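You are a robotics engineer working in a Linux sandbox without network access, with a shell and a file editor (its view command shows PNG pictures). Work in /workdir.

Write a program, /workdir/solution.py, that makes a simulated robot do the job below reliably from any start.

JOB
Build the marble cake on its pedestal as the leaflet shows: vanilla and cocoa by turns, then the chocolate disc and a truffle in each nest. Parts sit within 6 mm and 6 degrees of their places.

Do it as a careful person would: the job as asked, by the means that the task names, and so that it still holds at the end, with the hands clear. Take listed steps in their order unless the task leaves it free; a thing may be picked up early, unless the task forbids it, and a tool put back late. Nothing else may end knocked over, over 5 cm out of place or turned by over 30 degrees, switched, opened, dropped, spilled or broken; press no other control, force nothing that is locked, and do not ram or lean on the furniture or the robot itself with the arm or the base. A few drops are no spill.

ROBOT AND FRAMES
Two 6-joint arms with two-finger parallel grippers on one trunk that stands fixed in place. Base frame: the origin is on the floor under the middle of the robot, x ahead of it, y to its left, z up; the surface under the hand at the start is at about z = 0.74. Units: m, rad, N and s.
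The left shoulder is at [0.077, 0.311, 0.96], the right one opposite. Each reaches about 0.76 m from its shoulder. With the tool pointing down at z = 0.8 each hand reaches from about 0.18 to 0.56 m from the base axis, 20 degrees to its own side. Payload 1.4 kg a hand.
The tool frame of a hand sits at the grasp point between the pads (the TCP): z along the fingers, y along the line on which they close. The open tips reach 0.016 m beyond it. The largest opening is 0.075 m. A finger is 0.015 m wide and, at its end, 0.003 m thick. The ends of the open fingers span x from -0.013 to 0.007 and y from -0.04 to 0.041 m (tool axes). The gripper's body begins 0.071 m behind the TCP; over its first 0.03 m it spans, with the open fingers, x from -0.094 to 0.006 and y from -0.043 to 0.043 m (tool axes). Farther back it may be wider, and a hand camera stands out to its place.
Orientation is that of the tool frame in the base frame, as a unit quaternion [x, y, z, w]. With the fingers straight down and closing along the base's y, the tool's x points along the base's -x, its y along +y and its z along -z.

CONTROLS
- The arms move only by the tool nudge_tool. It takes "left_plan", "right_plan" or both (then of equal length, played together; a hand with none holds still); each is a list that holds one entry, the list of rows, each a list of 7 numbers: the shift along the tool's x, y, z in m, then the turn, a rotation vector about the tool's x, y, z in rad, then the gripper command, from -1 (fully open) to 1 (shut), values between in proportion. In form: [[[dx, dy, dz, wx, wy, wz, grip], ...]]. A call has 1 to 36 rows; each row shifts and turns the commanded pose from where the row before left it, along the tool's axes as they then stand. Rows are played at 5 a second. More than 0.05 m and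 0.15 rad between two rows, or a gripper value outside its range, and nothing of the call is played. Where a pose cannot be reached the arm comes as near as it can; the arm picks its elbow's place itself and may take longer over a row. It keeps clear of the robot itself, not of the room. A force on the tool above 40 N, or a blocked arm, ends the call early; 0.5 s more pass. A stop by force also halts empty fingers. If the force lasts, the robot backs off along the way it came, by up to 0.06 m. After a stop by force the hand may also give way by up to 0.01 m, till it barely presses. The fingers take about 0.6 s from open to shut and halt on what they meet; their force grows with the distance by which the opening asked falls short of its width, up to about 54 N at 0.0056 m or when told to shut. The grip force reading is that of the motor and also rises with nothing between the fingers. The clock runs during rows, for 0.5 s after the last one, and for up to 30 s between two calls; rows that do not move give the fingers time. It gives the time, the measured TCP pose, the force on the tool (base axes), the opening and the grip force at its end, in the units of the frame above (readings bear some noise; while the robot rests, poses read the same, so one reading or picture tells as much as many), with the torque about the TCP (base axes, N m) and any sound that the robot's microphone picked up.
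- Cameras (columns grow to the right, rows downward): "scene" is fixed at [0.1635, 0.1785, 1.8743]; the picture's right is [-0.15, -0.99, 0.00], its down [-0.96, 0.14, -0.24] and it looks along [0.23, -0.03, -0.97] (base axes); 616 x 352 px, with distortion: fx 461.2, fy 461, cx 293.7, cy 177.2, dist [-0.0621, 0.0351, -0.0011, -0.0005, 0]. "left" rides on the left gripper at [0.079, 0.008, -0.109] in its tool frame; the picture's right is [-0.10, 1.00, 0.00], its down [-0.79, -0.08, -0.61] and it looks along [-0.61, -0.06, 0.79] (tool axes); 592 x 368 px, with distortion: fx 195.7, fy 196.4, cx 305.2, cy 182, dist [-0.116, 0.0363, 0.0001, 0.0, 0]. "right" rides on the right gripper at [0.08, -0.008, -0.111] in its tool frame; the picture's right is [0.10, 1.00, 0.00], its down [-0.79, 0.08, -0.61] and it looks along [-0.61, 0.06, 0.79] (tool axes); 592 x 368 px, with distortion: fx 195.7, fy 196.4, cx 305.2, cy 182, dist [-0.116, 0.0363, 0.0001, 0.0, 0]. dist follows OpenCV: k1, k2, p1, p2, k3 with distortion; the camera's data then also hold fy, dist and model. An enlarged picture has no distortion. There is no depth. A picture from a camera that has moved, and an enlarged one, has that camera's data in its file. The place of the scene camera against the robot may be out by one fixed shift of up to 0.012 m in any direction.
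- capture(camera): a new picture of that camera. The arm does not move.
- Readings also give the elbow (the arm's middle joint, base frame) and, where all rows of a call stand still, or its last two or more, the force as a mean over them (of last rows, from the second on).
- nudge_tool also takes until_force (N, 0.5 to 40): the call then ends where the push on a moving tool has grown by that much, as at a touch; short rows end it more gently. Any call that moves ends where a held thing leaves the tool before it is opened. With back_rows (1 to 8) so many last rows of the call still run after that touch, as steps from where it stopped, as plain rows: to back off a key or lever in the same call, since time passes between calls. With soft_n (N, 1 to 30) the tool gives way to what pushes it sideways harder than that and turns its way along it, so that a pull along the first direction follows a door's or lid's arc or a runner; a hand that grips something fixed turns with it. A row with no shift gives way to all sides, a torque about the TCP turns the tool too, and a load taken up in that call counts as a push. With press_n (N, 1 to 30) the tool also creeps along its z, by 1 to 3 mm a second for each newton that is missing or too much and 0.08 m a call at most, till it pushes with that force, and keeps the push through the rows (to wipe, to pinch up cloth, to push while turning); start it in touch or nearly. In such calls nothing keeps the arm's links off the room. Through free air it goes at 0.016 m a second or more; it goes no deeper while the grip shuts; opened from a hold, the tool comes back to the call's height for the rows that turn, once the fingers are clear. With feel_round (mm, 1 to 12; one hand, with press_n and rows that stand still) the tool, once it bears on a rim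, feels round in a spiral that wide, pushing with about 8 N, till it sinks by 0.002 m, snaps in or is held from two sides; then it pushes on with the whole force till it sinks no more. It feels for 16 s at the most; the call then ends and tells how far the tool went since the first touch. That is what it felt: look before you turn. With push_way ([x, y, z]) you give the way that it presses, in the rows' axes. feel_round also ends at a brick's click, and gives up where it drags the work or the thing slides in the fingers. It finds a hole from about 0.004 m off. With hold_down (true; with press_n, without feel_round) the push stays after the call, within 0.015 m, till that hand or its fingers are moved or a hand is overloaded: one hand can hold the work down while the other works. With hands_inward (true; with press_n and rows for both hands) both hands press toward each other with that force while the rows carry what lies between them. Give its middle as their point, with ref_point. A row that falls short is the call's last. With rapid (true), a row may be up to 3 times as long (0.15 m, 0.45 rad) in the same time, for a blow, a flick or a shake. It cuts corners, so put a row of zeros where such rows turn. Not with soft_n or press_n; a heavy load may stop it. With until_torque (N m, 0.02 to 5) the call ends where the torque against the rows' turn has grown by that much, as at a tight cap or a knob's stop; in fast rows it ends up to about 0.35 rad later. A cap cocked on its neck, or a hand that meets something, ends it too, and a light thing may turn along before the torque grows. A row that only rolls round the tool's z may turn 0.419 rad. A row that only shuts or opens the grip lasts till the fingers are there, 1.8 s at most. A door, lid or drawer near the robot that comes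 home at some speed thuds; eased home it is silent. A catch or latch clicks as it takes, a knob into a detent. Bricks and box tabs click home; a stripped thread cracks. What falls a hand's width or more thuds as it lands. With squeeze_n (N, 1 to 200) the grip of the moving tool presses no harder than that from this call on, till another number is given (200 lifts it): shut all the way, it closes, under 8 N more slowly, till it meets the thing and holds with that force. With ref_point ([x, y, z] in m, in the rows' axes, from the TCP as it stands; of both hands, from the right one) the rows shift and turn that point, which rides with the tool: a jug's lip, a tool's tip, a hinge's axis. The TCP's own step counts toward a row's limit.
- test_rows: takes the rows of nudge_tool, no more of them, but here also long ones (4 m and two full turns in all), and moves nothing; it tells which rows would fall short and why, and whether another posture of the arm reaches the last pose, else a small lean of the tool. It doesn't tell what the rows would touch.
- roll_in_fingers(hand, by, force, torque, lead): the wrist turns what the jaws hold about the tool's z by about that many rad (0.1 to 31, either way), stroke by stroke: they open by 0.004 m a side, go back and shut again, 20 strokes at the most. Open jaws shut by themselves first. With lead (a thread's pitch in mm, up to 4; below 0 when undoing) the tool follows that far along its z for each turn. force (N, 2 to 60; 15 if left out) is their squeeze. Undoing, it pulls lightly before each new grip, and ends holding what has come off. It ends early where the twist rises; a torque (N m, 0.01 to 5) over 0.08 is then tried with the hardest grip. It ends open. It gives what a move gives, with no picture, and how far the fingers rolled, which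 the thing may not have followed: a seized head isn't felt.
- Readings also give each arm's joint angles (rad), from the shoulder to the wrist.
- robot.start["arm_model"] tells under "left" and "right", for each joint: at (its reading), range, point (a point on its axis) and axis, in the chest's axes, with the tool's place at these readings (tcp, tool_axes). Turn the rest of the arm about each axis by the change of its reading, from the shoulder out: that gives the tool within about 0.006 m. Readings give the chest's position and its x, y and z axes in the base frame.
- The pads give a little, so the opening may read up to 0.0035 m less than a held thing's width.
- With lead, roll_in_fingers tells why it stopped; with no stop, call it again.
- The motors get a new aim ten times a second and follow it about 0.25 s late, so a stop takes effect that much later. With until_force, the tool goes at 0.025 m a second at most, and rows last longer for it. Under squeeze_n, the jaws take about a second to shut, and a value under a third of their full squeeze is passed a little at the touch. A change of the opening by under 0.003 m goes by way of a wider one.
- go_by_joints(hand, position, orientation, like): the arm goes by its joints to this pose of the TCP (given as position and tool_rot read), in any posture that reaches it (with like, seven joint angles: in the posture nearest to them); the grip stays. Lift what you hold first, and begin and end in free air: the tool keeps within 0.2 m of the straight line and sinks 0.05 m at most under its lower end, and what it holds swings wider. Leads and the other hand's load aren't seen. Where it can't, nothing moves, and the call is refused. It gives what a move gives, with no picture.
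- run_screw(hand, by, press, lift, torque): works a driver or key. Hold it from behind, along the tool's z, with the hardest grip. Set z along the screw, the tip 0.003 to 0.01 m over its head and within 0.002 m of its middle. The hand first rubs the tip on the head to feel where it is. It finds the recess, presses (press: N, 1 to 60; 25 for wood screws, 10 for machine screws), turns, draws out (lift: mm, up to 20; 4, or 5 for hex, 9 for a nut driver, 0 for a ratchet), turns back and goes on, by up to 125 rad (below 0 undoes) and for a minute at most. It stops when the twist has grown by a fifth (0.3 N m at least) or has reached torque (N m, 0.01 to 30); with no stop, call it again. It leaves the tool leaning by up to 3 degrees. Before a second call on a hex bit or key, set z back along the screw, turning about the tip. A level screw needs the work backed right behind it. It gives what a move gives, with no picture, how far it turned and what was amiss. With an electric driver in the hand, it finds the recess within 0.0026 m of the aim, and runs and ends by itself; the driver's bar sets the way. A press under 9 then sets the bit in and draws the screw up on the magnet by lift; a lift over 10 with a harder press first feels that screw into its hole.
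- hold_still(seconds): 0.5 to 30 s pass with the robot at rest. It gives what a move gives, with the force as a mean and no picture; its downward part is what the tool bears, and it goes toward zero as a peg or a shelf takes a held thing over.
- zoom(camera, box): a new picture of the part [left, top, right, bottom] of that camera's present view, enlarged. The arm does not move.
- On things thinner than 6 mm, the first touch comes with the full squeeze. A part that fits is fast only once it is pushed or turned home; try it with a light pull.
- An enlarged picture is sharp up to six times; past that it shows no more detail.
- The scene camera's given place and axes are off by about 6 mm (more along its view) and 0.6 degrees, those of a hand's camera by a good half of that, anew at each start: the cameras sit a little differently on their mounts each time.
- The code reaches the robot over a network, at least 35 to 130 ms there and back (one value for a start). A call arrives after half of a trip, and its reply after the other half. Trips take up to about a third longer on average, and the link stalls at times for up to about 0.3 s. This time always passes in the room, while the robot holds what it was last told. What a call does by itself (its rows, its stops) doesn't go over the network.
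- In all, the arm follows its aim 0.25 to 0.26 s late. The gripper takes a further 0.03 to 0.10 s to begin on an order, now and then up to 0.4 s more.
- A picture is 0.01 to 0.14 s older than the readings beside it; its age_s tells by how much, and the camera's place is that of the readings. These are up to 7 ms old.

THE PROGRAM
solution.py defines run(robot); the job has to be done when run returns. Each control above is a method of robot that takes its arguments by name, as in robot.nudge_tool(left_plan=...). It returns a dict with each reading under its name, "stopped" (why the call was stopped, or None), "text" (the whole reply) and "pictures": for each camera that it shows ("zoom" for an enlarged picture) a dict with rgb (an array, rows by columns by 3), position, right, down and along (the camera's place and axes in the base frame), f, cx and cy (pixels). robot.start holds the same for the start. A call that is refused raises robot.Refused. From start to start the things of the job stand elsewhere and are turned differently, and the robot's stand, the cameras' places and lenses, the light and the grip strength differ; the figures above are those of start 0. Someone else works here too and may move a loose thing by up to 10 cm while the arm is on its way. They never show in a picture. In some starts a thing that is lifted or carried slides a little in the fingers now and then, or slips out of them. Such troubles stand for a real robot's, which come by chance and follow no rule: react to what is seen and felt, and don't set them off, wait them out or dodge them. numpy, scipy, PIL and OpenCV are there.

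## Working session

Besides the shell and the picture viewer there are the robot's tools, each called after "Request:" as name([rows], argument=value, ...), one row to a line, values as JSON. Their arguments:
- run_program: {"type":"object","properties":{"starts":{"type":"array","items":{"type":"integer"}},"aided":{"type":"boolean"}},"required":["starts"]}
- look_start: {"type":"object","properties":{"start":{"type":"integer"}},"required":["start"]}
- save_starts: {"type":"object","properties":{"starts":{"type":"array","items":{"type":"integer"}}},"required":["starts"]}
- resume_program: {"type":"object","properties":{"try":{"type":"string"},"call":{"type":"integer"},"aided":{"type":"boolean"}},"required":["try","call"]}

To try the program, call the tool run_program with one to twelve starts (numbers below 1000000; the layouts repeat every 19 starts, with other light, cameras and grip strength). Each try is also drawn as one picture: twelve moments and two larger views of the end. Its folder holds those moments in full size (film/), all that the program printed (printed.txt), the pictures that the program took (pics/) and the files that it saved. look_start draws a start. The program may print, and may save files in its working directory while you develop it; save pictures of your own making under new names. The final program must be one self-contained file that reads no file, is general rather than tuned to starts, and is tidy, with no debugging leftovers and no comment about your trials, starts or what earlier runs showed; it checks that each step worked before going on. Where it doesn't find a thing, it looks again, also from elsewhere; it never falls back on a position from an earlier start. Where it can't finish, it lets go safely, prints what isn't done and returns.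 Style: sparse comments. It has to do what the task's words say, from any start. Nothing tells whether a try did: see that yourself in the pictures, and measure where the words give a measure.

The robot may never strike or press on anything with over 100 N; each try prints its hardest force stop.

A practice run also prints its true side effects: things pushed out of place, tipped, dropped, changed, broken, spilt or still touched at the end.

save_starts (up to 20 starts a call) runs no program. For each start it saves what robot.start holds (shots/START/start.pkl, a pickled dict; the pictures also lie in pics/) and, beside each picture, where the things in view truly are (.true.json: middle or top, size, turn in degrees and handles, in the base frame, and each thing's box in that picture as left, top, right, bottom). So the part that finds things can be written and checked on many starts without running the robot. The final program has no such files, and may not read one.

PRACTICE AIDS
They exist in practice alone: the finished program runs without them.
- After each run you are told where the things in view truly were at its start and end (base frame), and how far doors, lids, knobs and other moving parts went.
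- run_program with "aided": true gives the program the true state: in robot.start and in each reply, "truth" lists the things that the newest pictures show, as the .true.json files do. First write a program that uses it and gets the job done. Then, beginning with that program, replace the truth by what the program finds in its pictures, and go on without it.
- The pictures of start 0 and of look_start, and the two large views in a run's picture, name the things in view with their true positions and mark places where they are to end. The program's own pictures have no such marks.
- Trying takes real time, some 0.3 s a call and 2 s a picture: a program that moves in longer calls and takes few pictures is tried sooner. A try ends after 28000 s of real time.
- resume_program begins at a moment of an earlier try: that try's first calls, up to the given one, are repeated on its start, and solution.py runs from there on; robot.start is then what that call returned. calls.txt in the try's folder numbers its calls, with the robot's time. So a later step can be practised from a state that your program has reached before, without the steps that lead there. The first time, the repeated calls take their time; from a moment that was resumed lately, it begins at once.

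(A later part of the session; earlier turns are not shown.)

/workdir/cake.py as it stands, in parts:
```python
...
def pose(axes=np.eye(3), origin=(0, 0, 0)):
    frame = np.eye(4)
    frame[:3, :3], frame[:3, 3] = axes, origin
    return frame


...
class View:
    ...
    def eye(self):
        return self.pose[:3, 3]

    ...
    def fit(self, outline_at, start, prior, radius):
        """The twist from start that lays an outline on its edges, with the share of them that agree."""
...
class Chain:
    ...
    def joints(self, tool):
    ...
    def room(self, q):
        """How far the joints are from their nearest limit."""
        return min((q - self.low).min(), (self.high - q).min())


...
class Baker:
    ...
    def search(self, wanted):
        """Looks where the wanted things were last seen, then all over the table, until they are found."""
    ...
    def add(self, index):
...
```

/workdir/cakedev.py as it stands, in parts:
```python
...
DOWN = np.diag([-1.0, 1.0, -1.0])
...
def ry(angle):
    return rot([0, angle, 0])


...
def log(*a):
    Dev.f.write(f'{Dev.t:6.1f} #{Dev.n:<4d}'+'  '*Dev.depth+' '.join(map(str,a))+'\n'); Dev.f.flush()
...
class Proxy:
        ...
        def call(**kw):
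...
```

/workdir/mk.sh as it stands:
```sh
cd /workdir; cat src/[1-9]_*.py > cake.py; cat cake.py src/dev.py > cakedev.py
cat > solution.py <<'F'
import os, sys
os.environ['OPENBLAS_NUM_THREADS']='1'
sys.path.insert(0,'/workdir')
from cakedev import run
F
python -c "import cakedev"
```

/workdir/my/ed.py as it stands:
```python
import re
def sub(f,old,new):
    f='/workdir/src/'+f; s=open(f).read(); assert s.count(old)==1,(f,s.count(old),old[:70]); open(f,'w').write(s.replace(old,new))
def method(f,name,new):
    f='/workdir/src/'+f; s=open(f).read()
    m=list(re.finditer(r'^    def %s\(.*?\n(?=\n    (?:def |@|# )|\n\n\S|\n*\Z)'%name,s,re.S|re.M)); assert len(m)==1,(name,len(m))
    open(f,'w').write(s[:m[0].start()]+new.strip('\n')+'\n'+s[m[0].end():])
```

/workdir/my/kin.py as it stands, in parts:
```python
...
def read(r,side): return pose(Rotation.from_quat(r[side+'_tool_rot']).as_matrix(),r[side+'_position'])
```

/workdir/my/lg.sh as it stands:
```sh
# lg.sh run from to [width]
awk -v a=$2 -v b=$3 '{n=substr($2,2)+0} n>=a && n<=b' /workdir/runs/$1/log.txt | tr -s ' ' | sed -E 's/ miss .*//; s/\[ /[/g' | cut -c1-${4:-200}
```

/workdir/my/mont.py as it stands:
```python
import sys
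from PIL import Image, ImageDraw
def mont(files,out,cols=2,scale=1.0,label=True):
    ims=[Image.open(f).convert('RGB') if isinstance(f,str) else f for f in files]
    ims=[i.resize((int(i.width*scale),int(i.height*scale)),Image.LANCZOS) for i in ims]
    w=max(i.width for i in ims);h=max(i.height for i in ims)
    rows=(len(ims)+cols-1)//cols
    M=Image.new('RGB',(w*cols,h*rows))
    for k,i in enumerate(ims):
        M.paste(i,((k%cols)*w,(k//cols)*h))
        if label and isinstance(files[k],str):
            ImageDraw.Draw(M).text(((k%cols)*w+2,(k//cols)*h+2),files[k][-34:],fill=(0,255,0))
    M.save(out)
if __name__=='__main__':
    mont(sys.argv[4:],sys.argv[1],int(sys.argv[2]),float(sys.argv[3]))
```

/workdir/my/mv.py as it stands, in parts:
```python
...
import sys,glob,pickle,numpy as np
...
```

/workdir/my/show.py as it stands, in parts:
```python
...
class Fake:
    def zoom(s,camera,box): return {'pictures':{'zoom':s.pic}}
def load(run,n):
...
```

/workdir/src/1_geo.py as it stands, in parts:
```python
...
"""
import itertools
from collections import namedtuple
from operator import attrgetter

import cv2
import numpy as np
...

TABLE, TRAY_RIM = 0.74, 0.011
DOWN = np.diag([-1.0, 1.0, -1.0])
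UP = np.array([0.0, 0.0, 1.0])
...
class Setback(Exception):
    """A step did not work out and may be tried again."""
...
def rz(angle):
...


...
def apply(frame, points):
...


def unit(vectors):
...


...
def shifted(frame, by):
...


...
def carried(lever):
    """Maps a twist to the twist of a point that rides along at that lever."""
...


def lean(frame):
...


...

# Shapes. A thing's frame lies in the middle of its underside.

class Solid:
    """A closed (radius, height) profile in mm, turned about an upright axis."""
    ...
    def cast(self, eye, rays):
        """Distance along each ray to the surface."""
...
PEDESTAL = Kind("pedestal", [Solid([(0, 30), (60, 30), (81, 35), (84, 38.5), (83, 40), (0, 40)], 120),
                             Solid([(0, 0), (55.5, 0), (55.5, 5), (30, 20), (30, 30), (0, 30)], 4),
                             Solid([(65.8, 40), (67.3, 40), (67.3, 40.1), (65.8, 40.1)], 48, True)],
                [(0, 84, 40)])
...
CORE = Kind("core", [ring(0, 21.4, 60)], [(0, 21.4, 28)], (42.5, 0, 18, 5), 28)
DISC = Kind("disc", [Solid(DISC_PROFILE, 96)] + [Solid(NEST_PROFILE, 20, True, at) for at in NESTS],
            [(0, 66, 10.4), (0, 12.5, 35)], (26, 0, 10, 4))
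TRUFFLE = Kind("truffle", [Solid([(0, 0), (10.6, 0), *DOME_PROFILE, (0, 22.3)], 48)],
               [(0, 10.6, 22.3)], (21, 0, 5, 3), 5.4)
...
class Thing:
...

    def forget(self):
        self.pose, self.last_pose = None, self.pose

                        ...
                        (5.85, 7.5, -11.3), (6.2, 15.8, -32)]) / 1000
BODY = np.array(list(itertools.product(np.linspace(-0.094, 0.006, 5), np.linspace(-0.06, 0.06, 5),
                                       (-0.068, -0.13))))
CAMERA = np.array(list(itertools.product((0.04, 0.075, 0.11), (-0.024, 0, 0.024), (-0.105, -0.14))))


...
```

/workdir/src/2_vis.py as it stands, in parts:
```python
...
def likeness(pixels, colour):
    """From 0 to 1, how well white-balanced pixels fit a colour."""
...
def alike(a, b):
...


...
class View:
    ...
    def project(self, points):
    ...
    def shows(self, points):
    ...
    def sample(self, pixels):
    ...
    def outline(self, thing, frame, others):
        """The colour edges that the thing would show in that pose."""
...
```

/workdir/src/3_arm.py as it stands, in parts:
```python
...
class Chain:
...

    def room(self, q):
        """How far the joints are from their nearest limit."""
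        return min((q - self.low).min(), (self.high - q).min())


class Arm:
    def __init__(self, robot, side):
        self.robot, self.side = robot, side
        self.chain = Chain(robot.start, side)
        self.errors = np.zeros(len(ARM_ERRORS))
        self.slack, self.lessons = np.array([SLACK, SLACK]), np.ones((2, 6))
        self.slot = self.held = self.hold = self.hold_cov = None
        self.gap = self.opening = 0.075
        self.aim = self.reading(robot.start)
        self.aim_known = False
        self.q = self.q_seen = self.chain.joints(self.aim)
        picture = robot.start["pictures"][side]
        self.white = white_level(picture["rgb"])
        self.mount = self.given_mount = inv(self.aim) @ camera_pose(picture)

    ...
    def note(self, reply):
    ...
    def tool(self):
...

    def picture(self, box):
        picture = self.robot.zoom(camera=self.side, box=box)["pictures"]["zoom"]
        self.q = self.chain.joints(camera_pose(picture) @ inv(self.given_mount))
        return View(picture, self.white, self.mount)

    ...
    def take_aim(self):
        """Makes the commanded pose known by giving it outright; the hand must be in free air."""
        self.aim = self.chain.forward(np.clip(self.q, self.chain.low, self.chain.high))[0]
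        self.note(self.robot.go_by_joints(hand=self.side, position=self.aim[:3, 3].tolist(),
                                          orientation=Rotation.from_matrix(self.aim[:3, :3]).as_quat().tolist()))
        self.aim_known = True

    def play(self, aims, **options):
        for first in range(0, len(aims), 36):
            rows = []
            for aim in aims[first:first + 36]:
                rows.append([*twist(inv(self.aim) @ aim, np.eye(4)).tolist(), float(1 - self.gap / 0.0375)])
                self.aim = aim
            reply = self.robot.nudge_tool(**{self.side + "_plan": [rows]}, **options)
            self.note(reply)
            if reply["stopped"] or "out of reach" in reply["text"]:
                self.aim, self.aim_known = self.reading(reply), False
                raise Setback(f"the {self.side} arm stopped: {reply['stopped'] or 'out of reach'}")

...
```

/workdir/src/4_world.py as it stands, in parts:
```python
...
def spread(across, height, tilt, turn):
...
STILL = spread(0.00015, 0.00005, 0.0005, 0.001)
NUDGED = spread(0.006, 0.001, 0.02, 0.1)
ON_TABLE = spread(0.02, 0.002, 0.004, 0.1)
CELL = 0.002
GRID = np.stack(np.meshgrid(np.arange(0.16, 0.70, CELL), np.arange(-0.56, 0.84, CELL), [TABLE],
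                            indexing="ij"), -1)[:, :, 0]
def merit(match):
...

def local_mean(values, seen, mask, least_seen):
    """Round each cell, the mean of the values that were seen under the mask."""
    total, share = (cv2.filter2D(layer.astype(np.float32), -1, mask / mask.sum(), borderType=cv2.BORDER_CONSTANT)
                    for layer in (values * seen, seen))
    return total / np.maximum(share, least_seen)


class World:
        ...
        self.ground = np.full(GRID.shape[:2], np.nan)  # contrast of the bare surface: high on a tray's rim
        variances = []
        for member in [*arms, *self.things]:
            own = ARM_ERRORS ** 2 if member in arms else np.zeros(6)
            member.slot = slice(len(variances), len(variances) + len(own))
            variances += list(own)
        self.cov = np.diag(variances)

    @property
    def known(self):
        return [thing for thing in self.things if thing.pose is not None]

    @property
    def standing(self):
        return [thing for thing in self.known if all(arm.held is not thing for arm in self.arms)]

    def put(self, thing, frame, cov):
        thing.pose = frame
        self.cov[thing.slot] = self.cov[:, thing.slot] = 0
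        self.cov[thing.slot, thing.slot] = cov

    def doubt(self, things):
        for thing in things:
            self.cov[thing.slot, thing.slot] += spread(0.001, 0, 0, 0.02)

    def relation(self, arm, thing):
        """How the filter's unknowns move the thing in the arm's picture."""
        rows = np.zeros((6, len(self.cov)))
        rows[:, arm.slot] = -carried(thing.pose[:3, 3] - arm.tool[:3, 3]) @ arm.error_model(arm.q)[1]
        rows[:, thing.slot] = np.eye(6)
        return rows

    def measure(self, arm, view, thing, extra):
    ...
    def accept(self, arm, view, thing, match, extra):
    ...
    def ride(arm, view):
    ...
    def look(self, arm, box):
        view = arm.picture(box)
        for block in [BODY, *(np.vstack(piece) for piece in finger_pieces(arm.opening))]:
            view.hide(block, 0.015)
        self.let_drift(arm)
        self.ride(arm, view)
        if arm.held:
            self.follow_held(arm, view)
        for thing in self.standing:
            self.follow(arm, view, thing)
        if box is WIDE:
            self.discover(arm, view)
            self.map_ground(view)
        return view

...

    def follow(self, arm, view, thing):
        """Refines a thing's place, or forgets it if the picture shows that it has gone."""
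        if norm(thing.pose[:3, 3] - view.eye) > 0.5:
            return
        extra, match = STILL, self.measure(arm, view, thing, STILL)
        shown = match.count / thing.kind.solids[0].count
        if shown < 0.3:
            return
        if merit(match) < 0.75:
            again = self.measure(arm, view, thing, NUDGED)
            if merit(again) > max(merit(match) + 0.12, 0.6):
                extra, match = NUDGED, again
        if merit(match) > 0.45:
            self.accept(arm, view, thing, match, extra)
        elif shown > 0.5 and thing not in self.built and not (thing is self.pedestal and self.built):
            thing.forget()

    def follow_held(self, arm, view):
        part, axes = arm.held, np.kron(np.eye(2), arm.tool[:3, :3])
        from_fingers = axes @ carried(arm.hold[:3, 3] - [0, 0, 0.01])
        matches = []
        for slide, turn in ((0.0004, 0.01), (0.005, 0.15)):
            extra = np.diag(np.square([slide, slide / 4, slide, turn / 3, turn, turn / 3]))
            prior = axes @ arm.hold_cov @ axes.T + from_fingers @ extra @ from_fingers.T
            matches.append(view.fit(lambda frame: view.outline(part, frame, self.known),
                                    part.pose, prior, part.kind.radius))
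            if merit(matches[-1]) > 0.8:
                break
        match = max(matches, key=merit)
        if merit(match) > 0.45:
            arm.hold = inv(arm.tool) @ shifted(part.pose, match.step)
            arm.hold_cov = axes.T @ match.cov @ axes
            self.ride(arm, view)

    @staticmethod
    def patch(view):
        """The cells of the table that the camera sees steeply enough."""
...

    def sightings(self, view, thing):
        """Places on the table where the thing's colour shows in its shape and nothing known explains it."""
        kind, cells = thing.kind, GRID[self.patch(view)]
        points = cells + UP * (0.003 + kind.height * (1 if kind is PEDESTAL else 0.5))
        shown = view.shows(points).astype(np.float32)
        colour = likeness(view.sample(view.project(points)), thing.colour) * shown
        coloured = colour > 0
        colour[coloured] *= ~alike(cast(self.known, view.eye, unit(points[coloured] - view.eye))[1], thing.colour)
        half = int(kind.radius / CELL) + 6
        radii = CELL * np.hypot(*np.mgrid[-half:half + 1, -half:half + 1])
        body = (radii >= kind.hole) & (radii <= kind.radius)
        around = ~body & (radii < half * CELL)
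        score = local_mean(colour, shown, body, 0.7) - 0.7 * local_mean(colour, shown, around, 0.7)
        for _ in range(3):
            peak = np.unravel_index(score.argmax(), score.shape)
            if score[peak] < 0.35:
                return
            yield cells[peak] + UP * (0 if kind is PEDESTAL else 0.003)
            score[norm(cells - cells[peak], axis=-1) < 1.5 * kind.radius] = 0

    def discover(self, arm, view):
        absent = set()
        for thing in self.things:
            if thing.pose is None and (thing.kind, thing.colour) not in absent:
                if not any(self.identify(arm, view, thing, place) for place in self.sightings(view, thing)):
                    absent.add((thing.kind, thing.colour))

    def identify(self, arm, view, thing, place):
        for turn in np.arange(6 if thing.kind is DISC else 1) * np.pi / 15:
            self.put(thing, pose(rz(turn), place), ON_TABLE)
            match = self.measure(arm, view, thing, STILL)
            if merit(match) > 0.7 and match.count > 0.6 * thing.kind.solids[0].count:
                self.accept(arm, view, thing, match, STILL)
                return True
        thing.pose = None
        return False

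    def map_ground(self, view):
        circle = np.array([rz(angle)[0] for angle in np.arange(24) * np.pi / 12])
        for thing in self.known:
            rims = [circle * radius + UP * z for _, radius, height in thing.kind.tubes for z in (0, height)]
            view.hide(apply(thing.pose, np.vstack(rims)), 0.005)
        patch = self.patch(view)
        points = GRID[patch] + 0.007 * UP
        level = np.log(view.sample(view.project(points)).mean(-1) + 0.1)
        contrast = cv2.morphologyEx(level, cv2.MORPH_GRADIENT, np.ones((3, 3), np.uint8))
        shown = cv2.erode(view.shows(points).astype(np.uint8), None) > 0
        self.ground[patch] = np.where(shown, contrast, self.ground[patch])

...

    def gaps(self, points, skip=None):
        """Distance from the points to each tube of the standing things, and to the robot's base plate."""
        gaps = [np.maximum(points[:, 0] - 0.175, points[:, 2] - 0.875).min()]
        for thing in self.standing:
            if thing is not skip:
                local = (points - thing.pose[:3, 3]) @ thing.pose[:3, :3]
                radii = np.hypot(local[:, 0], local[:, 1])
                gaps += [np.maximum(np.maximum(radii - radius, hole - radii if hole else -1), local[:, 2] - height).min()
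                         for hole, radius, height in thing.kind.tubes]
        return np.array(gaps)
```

View /workdir/my/a.png

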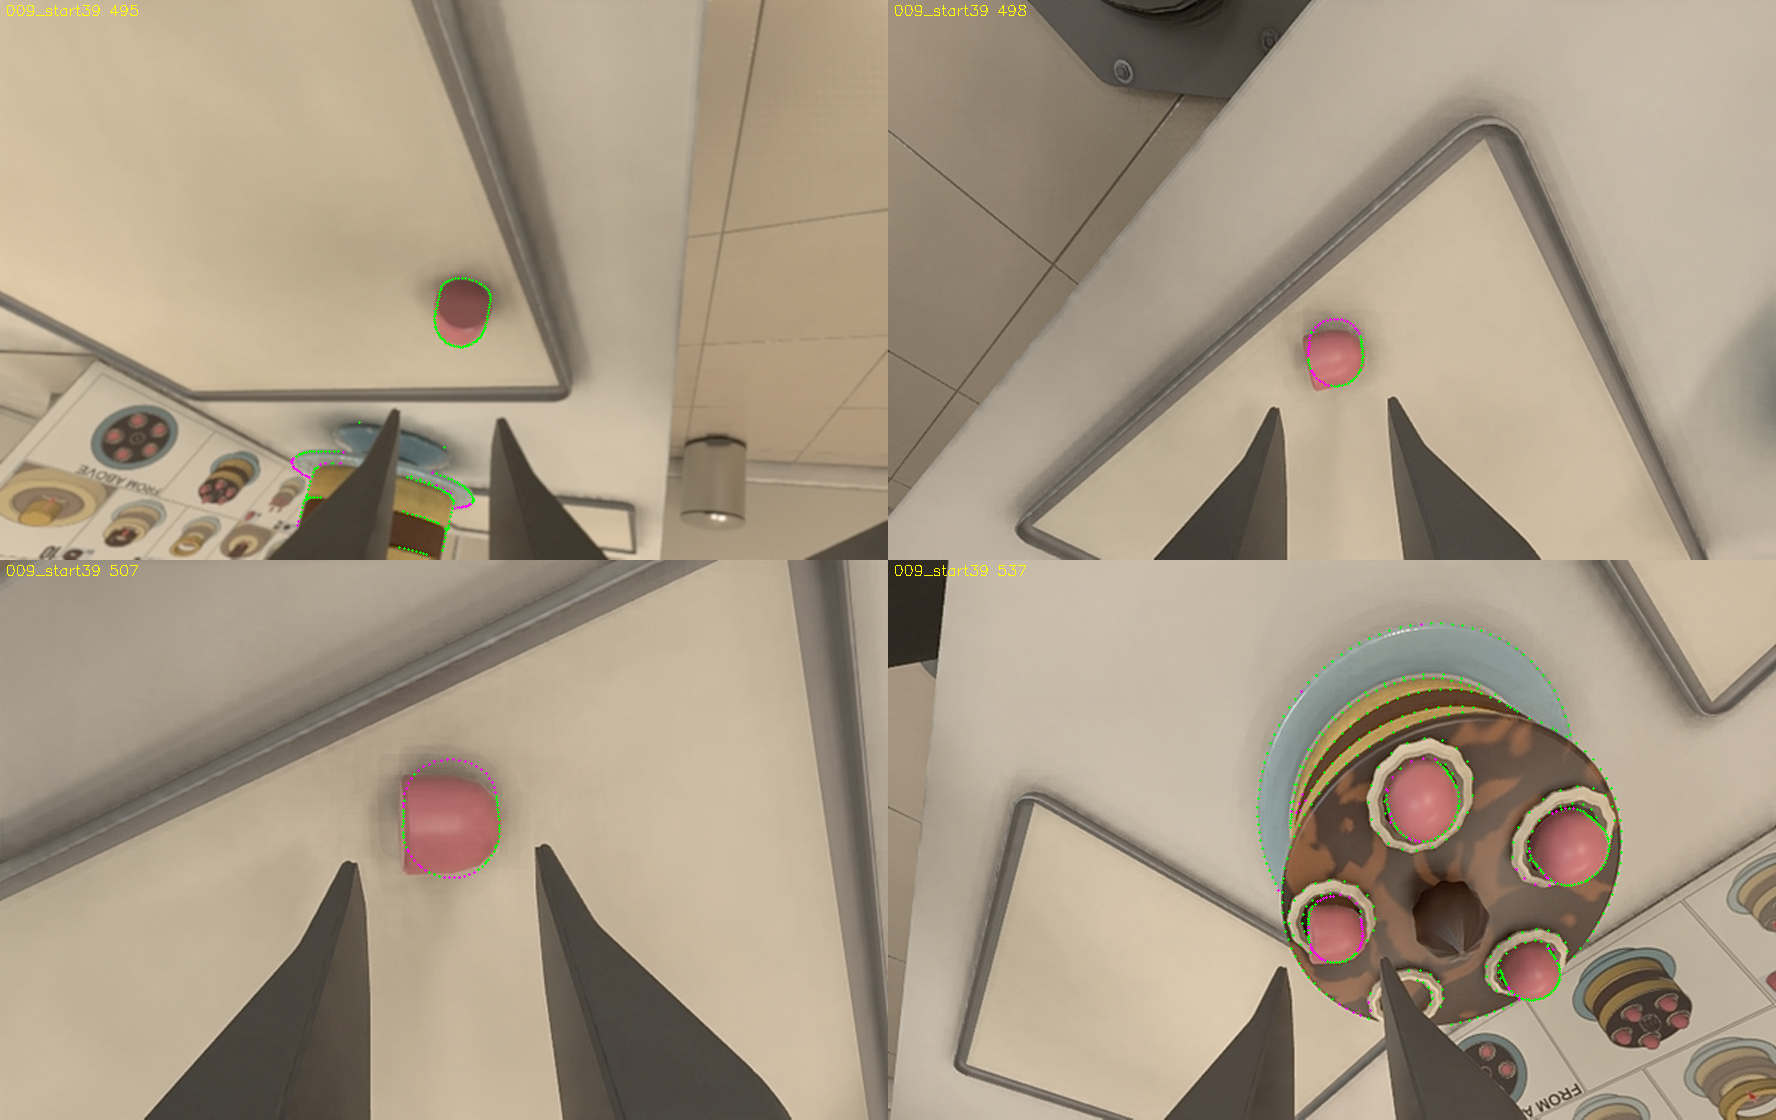

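View /workdir/my/b.png

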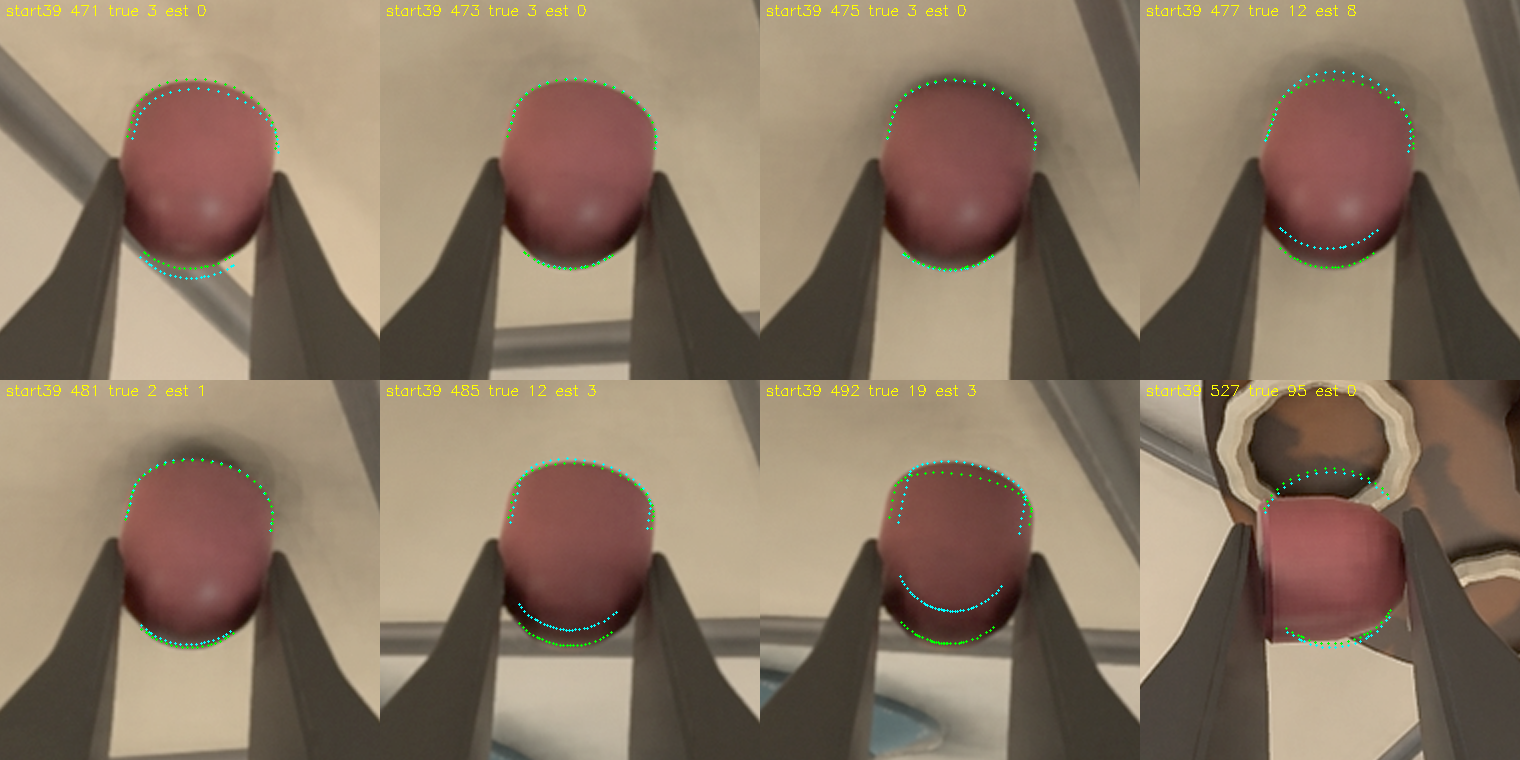

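```bash
cd /workdir; cp -r src my/src_009; grep -h " grasp " runs/009*/log.txt runs/008*/log.txt | awk '{print $4,substr($5,1,1),$7}' | sort | uniq -c | tr '\n' ';'; echo; python - <<'E'
import re,glob,numpy as np
R={}
for f in glob.glob('runs/00[89]*/log.txt'):
    L=open(f).read().split('\n'); z=0
    for l in L:
        m=re.search(r'PLACE \w+ \[(.*)\]',l)
        if m: z=float(m[1].split()[2])
        m=re.search(r'PLACED (\w)\w+ \(array\(\[(.*)\]\), (\d+)',l)
        if m and z>760: R.setdefault(m[1],[]).append([*map(float,m[2].split(',')),int(m[3])])
for k,v in R.items():
    v=np.array(v); d=np.hypot(v[:,0],v[:,1]); print(k,len(v),'xy',np.round(np.percentile(d,[50,90,99,100]),1),'z',v[:,2].min(),v[:,2].max(),'lean',v[:,3].max())
E
grep -n "PICK left D" runs/009_start45/log.txt; python - <<'E'
import sys; sys.path[:0]=['/workdir/my']
from show import *
W,arm,*_=load('009_start39',498)
print(np.round(arm.chain.low,2).tolist(),np.round(arm.chain.high,2).tolist(),np.round(arm.chain.links,3).tolist())
for r in np.arange(.15,.66,.05):
    ok=[t for t in np.arange(-.7,.91,.05) if (q:=arm.chain.joints(pose(ry(-t)@DOWN,arm.chain.base*[1,1,0]+[r,0,.765]))) is not None and arm.chain.room(q)>.03 and q[2]<2.5]
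    print(round(r,2),(round(min(ok),2),round(max(ok),2)) if ok else None)
E
```

```text
     36 l D 0.1;     15 l D 0.2;      3 l D 0.4;    147 l L 0.1;     18 l L 0.2;      3 l L 0.3;     15 l c 0;    101 l c 0.1;      9 l c 0.2;      9 l c 0.3;     10 l c 0.4;      2 l c 0.5;      5 l c 0.6;      6 l c 0.7;      3 l c 0.8;      2 l s 0;    115 l s 0.1;     18 l s 0.2;     21 l s 0.3;      1 l s 0.6;      1 l s 0.8;      9 l t 0;    103 l t 0.1;     53 l t 0.2;     31 l t 0.3;     20 l t 0.4;      9 l t 0.5;      9 l t 0.6;     12 l t 0.7;     10 l t 0.8;      6 r c 0.0;    107 r c 0.1;      9 r c 0.2;      9 r s 0.1;      3 r s 0.5;      3 r t 0.0;     61 r t 0.1;     27 r t 0.2;     42 r t 0.3;     55 r t 0.4;     21 r t 0.5;      2 r t 0.7;
L 52 xy [0.8 1.7 2.1 2.3] z -0.3 0.5 lean 6.0
s 52 xy [1.  1.4 1.7 1.7] z -0.1 0.8 lean 10.0
c 52 xy [1.2 1.6 1.9 1.9] z -0.4 0.3 lean 4.0
D 17 xy [0.4 1.1 1.6 1.7] z -0.1 0.5 lean 4.0
t 76 xy [0.8 1.5 1.9 2. ] z 0.1 0.7 lean 4.0
357: 375.5 #289 PICK left D1 [496.1 365.3 742.7] 1
[-2.98, -1.5, 0.45, -4.4, -1.5, -2.02] [2.54, 2.02, 2.77, -1.41, 1.5, 2.02] [0.02, 0.264, 0.252, 0.074]
0.15 (np.float64(-0.7), np.float64(0.05))
0.2 (np.float64(-0.7), np.float64(0.25))
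0.25 (np.float64(-0.7), np.float64(0.45))
0.3 (np.float64(-0.65), np.float64(0.65))
0.35 (np.float64(-0.5), np.float64(0.9))
0.4 (np.float64(-0.3), np.float64(0.9))
0.45 (np.float64(-0.1), np.float64(0.9))
0.5 (np.float64(0.15), np.float64(0.9))
0.55 (np.float64(0.35), np.float64(0.9))
0.6 (np.float64(0.55), np.float64(0.9))
0.65 (np.float64(0.75), np.float64(0.9))
```

```bash
cd /workdir; python my/mv.py 009_start45 | head -20; cat > /tmp/e1.py <<'E'
import sys; sys.path.insert(0,'/workdir/my')
from ed import *
g='1_geo.py'
sub(g,'''import itertools
from collections import namedtuple
from operator import attrgetter
''','''import itertools
from collections import Counter, namedtuple
from contextlib import suppress
from operator import attrgetter, itemgetter
''')
sub(g,'TABLE, TRAY_RIM = 0.74, 0.011','TABLE, TRAY_FLOOR, TRAY_RIM = 0.74, 0.003, 0.011')
sub(g,'''    def forget(self):
''','''    @property
    def centre(self):
        return apply(self.pose, UP * self.kind.height / 2)

    @property
    def lies(self):
        return lean(self.pose) > 1.0

    @property
    def ground(self):
        """The point under its centre, at the height where it rests."""
        angle = lean(self.pose)
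        return self.centre - UP * (self.kind.height / 2 * abs(np.cos(angle)) + self.kind.radius * np.sin(angle))

    def forget(self):
''')
sub(g,'''BODY = np.array(list(itertools.product(np.linspace(-0.094, 0.006, 5), np.linspace(-0.06, 0.06, 5),
                                       (-0.068, -0.13))))
CAMERA = np.array(list(itertools.product((0.04, 0.075, 0.11), (-0.024, 0, 0.024), (-0.105, -0.14))))
''','''PAD = np.array([(-21.7, 0, -1), (-7.9, 0, 16), (5.7, 0, 16), (5.7, 0, -1)]) / 1000
BODY = lattice(np.linspace(-0.094, 0.006, 6), np.linspace(-0.06, 0.06, 7), (-0.068, -0.13))
CAMERA = lattice((0.04, 0.075, 0.11), (-0.024, 0, 0.024), (-0.105, -0.14))
MOTOR = lattice(np.linspace(-0.02, 0.1, 8), np.linspace(-0.035, 0.035, 5), (-0.035, 0))  # from the wrist
''')
sub(g,'''

# Shapes. ''','''

def lattice(*axes):
    return np.array(list(itertools.product(*axes)))


def circles(radii, heights):
    return np.array([(r * np.cos(a), r * np.sin(a), z) for a, r, z in lattice(np.arange(24) * np.pi / 12, radii, heights)])


# Shapes. ''')
a='3_arm.py'
sub(a,'''    def room(self, q):''','''    def bulk(self, tool, hand):
        """Points of the hand, given in the tool frame, and of the wrist's motor, in the base frame."""
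        q = self.joints(tool)
        wrist = pose(rz(q[0]) @ ry(q[1:4].sum()), apply(tool, self.wrist))
        return np.vstack([apply(tool, hand), apply(wrist, MOTOR)])

    def room(self, q):''')
sub(a,'''    def picture(self, box):
        picture = self.robot.zoom(camera=self.side, box=box)["pictures"]["zoom"]
''','''    def call(self, control, **arguments):
        try:
            return control(**arguments)
        except self.robot.Refused as refusal:
            self.aim_known = False
            raise Setback(f"a call for the {self.side} arm was refused: {refusal}") from refusal

    def picture(self, box):
        picture = self.call(self.robot.zoom, camera=self.side, box=box)["pictures"]["zoom"]
''')
sub(a,'''        self.note(self.robot.go_by_joints(hand=self.side, position=self.aim[:3, 3].tolist(),
                                          orientation=Rotation.from_matrix(self.aim[:3, :3]).as_quat().tolist()))
''','''        self.note(self.call(self.robot.go_by_joints, hand=self.side, position=self.aim[:3, 3].tolist(),
                            orientation=Rotation.from_matrix(self.aim[:3, :3]).as_quat().tolist()))
''')
sub(a,'''reply = self.robot.nudge_tool(**{self.side + "_plan": [rows]}, **options)''','''reply = self.call(self.robot.nudge_tool, **{self.side + "_plan": [rows]}, **options)''')

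w='4_world.py'
sub(w,'''ON_TABLE = spread(0.02, 0.002, 0.004, 0.1)
''','''LEVEL = spread(0.02, 0.002, 0.004, 0.1)
ASKEW = spread(0.02, 0.012, 0.2, 0.1)
LYING = spread(0.02, 0.008, 0.06, 0.3)
# Ways in which a hold changes: a slide any way, a slide downward, a turn, and a handicap.
HOLD_CHANGES = [(0.0004, 0, 0.01, 0), (0.0012, 0.005, 0.04, 0.06), (0.005, 0.005, 0.15, 0.25)]
''')
sub(w,'''def local_mean(''','''def stances(thing):
    """Ways in which a thing may rest at its place: the pose, its spread and a handicap."""
    kind, place = thing.kind, thing.ground
    upright = [pose(rz(turn), place) for turn in np.arange(6 if kind is DISC else 1) * np.pi / 15]
    ways = [(frame, LEVEL, 0) for frame in upright]
    if thing.last_pose is not None and kind is not PEDESTAL:
        ways += [(frame, ASKEW, 0.08) for frame in upright]
        for turn in np.arange({CORE: 4, TRUFFLE: 8}.get(kind, 0)) * np.pi / 4:
            axes = rz(turn) @ ry(1.6)
            ways.append((pose(axes, place + UP * kind.radius - axes[:, 2] * kind.height / 2), LYING, 0.08))
    return ways


def local_mean(''')
method(w,'follow','''
    def follow(self, arm, view, thing):
        """Refines a thing's place, or forgets it if the picture shows that it has gone."""
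        to_eye = view.eye - thing.centre
        if norm(to_eye) > 0.5 or unit(to_eye)[2] < 0.45:
            return
        extra, match = STILL, self.measure(arm, view, thing, STILL)
        shown = match.count / thing.kind.solids[0].count
        if shown < 0.3:
            return
        if merit(match) < 0.75:
            again = self.measure(arm, view, thing, NUDGED)
            if merit(again) > max(merit(match) + 0.12, 0.6):
                extra, match = NUDGED, again
        fixed = self.built and thing in [self.pedestal, *self.built] and thing.kind is not TRUFFLE
        if shown > 0.5 and merit(match) < 0.72 and not fixed:
            thing.last_pose = thing.pose
            if self.identify(arm, view, thing, max(merit(match) + 0.15, 0.7)):
                return
            if merit(match) <= 0.45:
                thing.forget()
        if merit(match) > 0.45:
            self.accept(arm, view, thing, match, extra)
''')
method(w,'follow_held','''
    def follow_held(self, arm, view):
        part, axes = arm.held, np.kron(np.eye(2), arm.tool[:3, :3])
        from_fingers = axes @ carried(arm.hold[:3, 3] - [0, 0, 0.01])
        trials = []
        for slide, sink, turn, handicap in HOLD_CHANGES:
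            extra = np.diag(np.square([slide, slide / 4, slide, turn / 3, turn, turn / 3]))
            prior = axes @ arm.hold_cov @ axes.T + from_fingers @ extra @ from_fingers.T + spread(0, sink, 0, 0)
            match = view.fit(lambda frame: view.outline(part, frame, self.known), part.pose, prior, part.kind.radius)
            trials.append((merit(match) - handicap, match))
            if merit(match) > 0.8:
                break
        match = max(trials, key=itemgetter(0))[1]
        arm.hold_lost = merit(match) < 0.35 and match.count > 24
        if merit(match) > 0.45:
            arm.hold = inv(arm.tool) @ shifted(part.pose, match.step)
            arm.hold_cov = axes.T @ match.cov @ axes
            self.ride(arm, view)
''')
sub(a,'''        self.aim_known = False
        self.q = self.q_seen''','''        self.aim_known = self.hold_lost = False
        self.q = self.q_seen''')
method(w,'sightings','''
    def sightings(self, view, thing, level):
        """Places at a level over the table where the thing's colour shows in its shape, unexplained."""
        kind, cells = thing.kind, GRID[self.patch(view)] + UP * level
        points = cells + UP * kind.height * (1 if kind is PEDESTAL else 0.5)
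        shown = view.shows(points).astype(np.float32)
        colour = likeness(view.sample(view.project(points)), thing.colour) * shown
        coloured = colour > 0
        colour[coloured] *= ~alike(cast(self.known, view.eye, unit(points[coloured] - view.eye))[1], thing.colour)
        half = int(kind.radius / CELL) + 6
        radii = CELL * np.hypot(*np.mgrid[-half:half + 1, -half:half + 1])
        body = (radii >= kind.hole) & (radii <= kind.radius)
        around = ~body & (radii < half * CELL)
        score = local_mean(colour, shown, body, 0.7) - 0.7 * local_mean(colour, shown, around, 0.7)
        for _ in range(3):
            peak = np.unravel_index(score.argmax(), score.shape)
            if score[peak] < 0.35:
                return
            yield cells[peak]
            score[norm(cells - cells[peak], axis=-1) < 1.5 * kind.radius] = 0
''')
method(w,'discover','''
    def discover(self, arm, view):
        """Looks for the things whose places are unknown; a lost part may lie on top of others."""
        absent = set()
        for thing in self.things:
            if thing.pose is not None or (thing.kind, thing.colour) in absent:
                continue
            storeys = np.arange(1 if thing.last_pose is None else 5)
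            levels = [0] if thing.kind is PEDESTAL else TRAY_FLOOR + 0.031 * storeys
            for place in (place for level in levels for place in self.sightings(view, thing, level)):
                self.put(thing, pose(origin=place), spread(0, 0.01 * (place[2] > TABLE + TRAY_RIM), 0, 0))
                if self.identify(arm, view, thing, 0.7):
                    break
                thing.pose = None
            else:
                absent.add((thing.kind, thing.colour))
''')
method(w,'identify','''
    def identify(self, arm, view, thing, least):
        """Takes the stance that fits the thing best, if it scores at least that much."""
        supposed, trials = thing.pose, []
        for thing.pose, extra, handicap in stances(thing):
            match = self.measure(arm, view, thing, extra)
            score = merit(match) * (match.count > 0.6 * thing.kind.solids[0].count) - handicap
            trials.append((score, thing.pose, extra, match))
            if score > 0.88:
                break
        score, frame, extra, match = max(trials, key=itemgetter(0))
        thing.pose = frame if score > least else supposed
        if score > least:
            self.accept(arm, view, thing, match, extra)
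        return score > least
''')
sub(w,'''        circle = np.array([rz(angle)[0] for angle in np.arange(24) * np.pi / 12])
        for thing in self.known:
            rims = [circle * radius + UP * z for _, radius, height in thing.kind.tubes for z in (0, height)]
''','''        for thing in self.known:
            rims = [circles([radius], (0, height)) for _, radius, height in thing.kind.tubes]
''')
method(w,'gaps','''
    def gaps(self, points, skip=None):
        """Distance from the points to each tube of the standing things, and to the robot's base plate."""
        gaps = [np.maximum(points[:, 0] - 0.175, points[:, 2] - 0.875).min()]
        for thing in self.standing:
            if thing is not skip:
                x, y, z = ((points - thing.pose[:3, 3]) @ thing.pose[:3, :3]).T
                radii = np.hypot(x, y)
                for hole, radius, height in thing.kind.tubes:
                    beside = np.maximum(radii - radius, hole - radii if hole else -1)
                    gaps.append(np.maximum(beside, np.maximum(z - height, -z)).min())
        return np.array(gaps)
''')
E
python /tmp/e1.py; sh mk.sh
```

```text
009_start45 #360-363 m0.864 [-1  0]>[0 2]; #363-367 l0.836 [-1  0]>[1 1]; #363-367 m0.864 [0 2]>[2 4]
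```

```bash
cd /workdir; sh my/lg.sh 009_start45 350 370 200
```

```text
 468.2 #350 adj [0.3 0.3 19.8 7.5 -3.6 7.8] -> [0.4 0.4 0.3 6.2 -4.2 7.5] want [0. 42. 11. -46. 0. 0.]
 469.2 #351 adj [0.4 0.4 2.3 6.2 -4.2 7.5] -> [-0.5 -0.6 1. 6.7 -1.6 4.8] want [0. 11. -9. 7. 0. 0.]
 471.5 #352 gap 0 0.02 12.4
 473.0 #353 glide [0.1 -0.2 -0.7 -0.7 1.1 0.1] open 0.02
 473.0 #354 look r C 0.0s [0.1 0.4 0.1 0. -0.4 0.8] hold [-0.6 0. -0.2 -0.4 -0.6 0.1] H:.87/.87/31 t14:.99/.96/84
 473.0 #354 PLACE right [330. 6. 743.]
 475.8 #355 travel r [327.3 2.2 784.2] err [-0.5 0.6 -1.2 5.2 4.9 -3.2] q [0.86, 0.78, 1.27, -2.11, -0.01, 0.04] open 0.02
 475.8 #356 look r C 0.0s [-0. -0.2 -0. -0.1 0.1 -0.3] hold [-4.3 0.5 6.4 -9.5 -306.9 -0.9] H:.42/.42/31 H:.52/.48/29
 478.1 #357 adj [1.2 4.9 9.1 259. -169.1 -2.1] -> [-0.1 -3.8 -1.4 7.9 -4.9 7.4] want [14. 340. -542. 503. -43. 0.]
 478.1 #358 look r C 0.0s [-0. -0.1 -0. -0. 0. -0.1] hold [-0.8 0.2 -0.2 -6. -34.8 -2. ] H:.68/.68/28 H:.72/.72/29
 479.2 #359 adj [-0.2 -3.1 -1.4 40.8 -17.7 8.8] -> [0.3 -0.3 0.3 5.8 -3.1 -29.4] want [0. 81. -152. 113. 0. -44.]
 479.2 #360 look r C 0.0s [-0. -0. -0. -0. 0. -0.] hold [-0.4 0.2 0.5 -8.9 -38.6 -3.2] H:.67/.67/30 H:.71/.71/28
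 480.4 #361 adj [-0.4 -0.3 2. 41.4 -16.7 -28.5] -> [1.2 0.7 -1.8 19.3 -0.7 -27.2] want [0. 83. -141. 99. 0. 7.]
 481.4 #362 adj [1.2 0.7 -1.8 19.3 -0.7 -27.2] -> [0.9 0.8 -1.1 13.2 0.5 -39.6] want [0. 18. -38. 35. 0. -7.]
 481.4 #363 look r C 0.0s [-0. -0. -0. -0. 0. -0.] hold [1.7 0.3 -3.5 18.1 -150.3 11.6] H:.66/.65/29 H:.67/.66/33
 481.4 #363 SETBACK the truffle (pink) did not go into its place
 484.7 #365 glide [9. 6.8 -11.9 44.9 -41.8 3. ] open 0.02
 484.7 #365 PLACE right [330. 6. 743.]
 490.4 #366 travel r [334. 3.3 788.2] err [-2.7 -0.6 -5.4 -13.5 1.8 9.9] q [0.63, 1.06, 0.92, -1.67, 0.32, -0.97] open 0.02
 490.4 #367 look r C 0.0s [-0. -0. -0. -0. 0. -0.] hold [0.6 -0.2 -1.2 -2. -15.7 -2. ] H:.85/.85/33
 492.1 #368 adj [-2.9 -0.7 12.3 -14.7 -13.6 10.5] -> [-1.5 0.2 -1.2 -15.2 -5. 30.9] want [0. 53. -50. 7. 0. 28.]
 492.1 #369 look r C 0.0s [-0. -0. -0. -0. 0. -0.] hold [-1.2 -0.3 2.2 9.7 -38.1 5.3] H:.75/.75/32 H:.80/.80/35
 493.1 #370 adj [-1.9 -0.3 -1.7 -36.5 -35.9 31.1] -> [-1.9 0.9 -0.4 -26.5 -26.7 21.4] want [-11. 0. 0. 0. 22. 0.]
```

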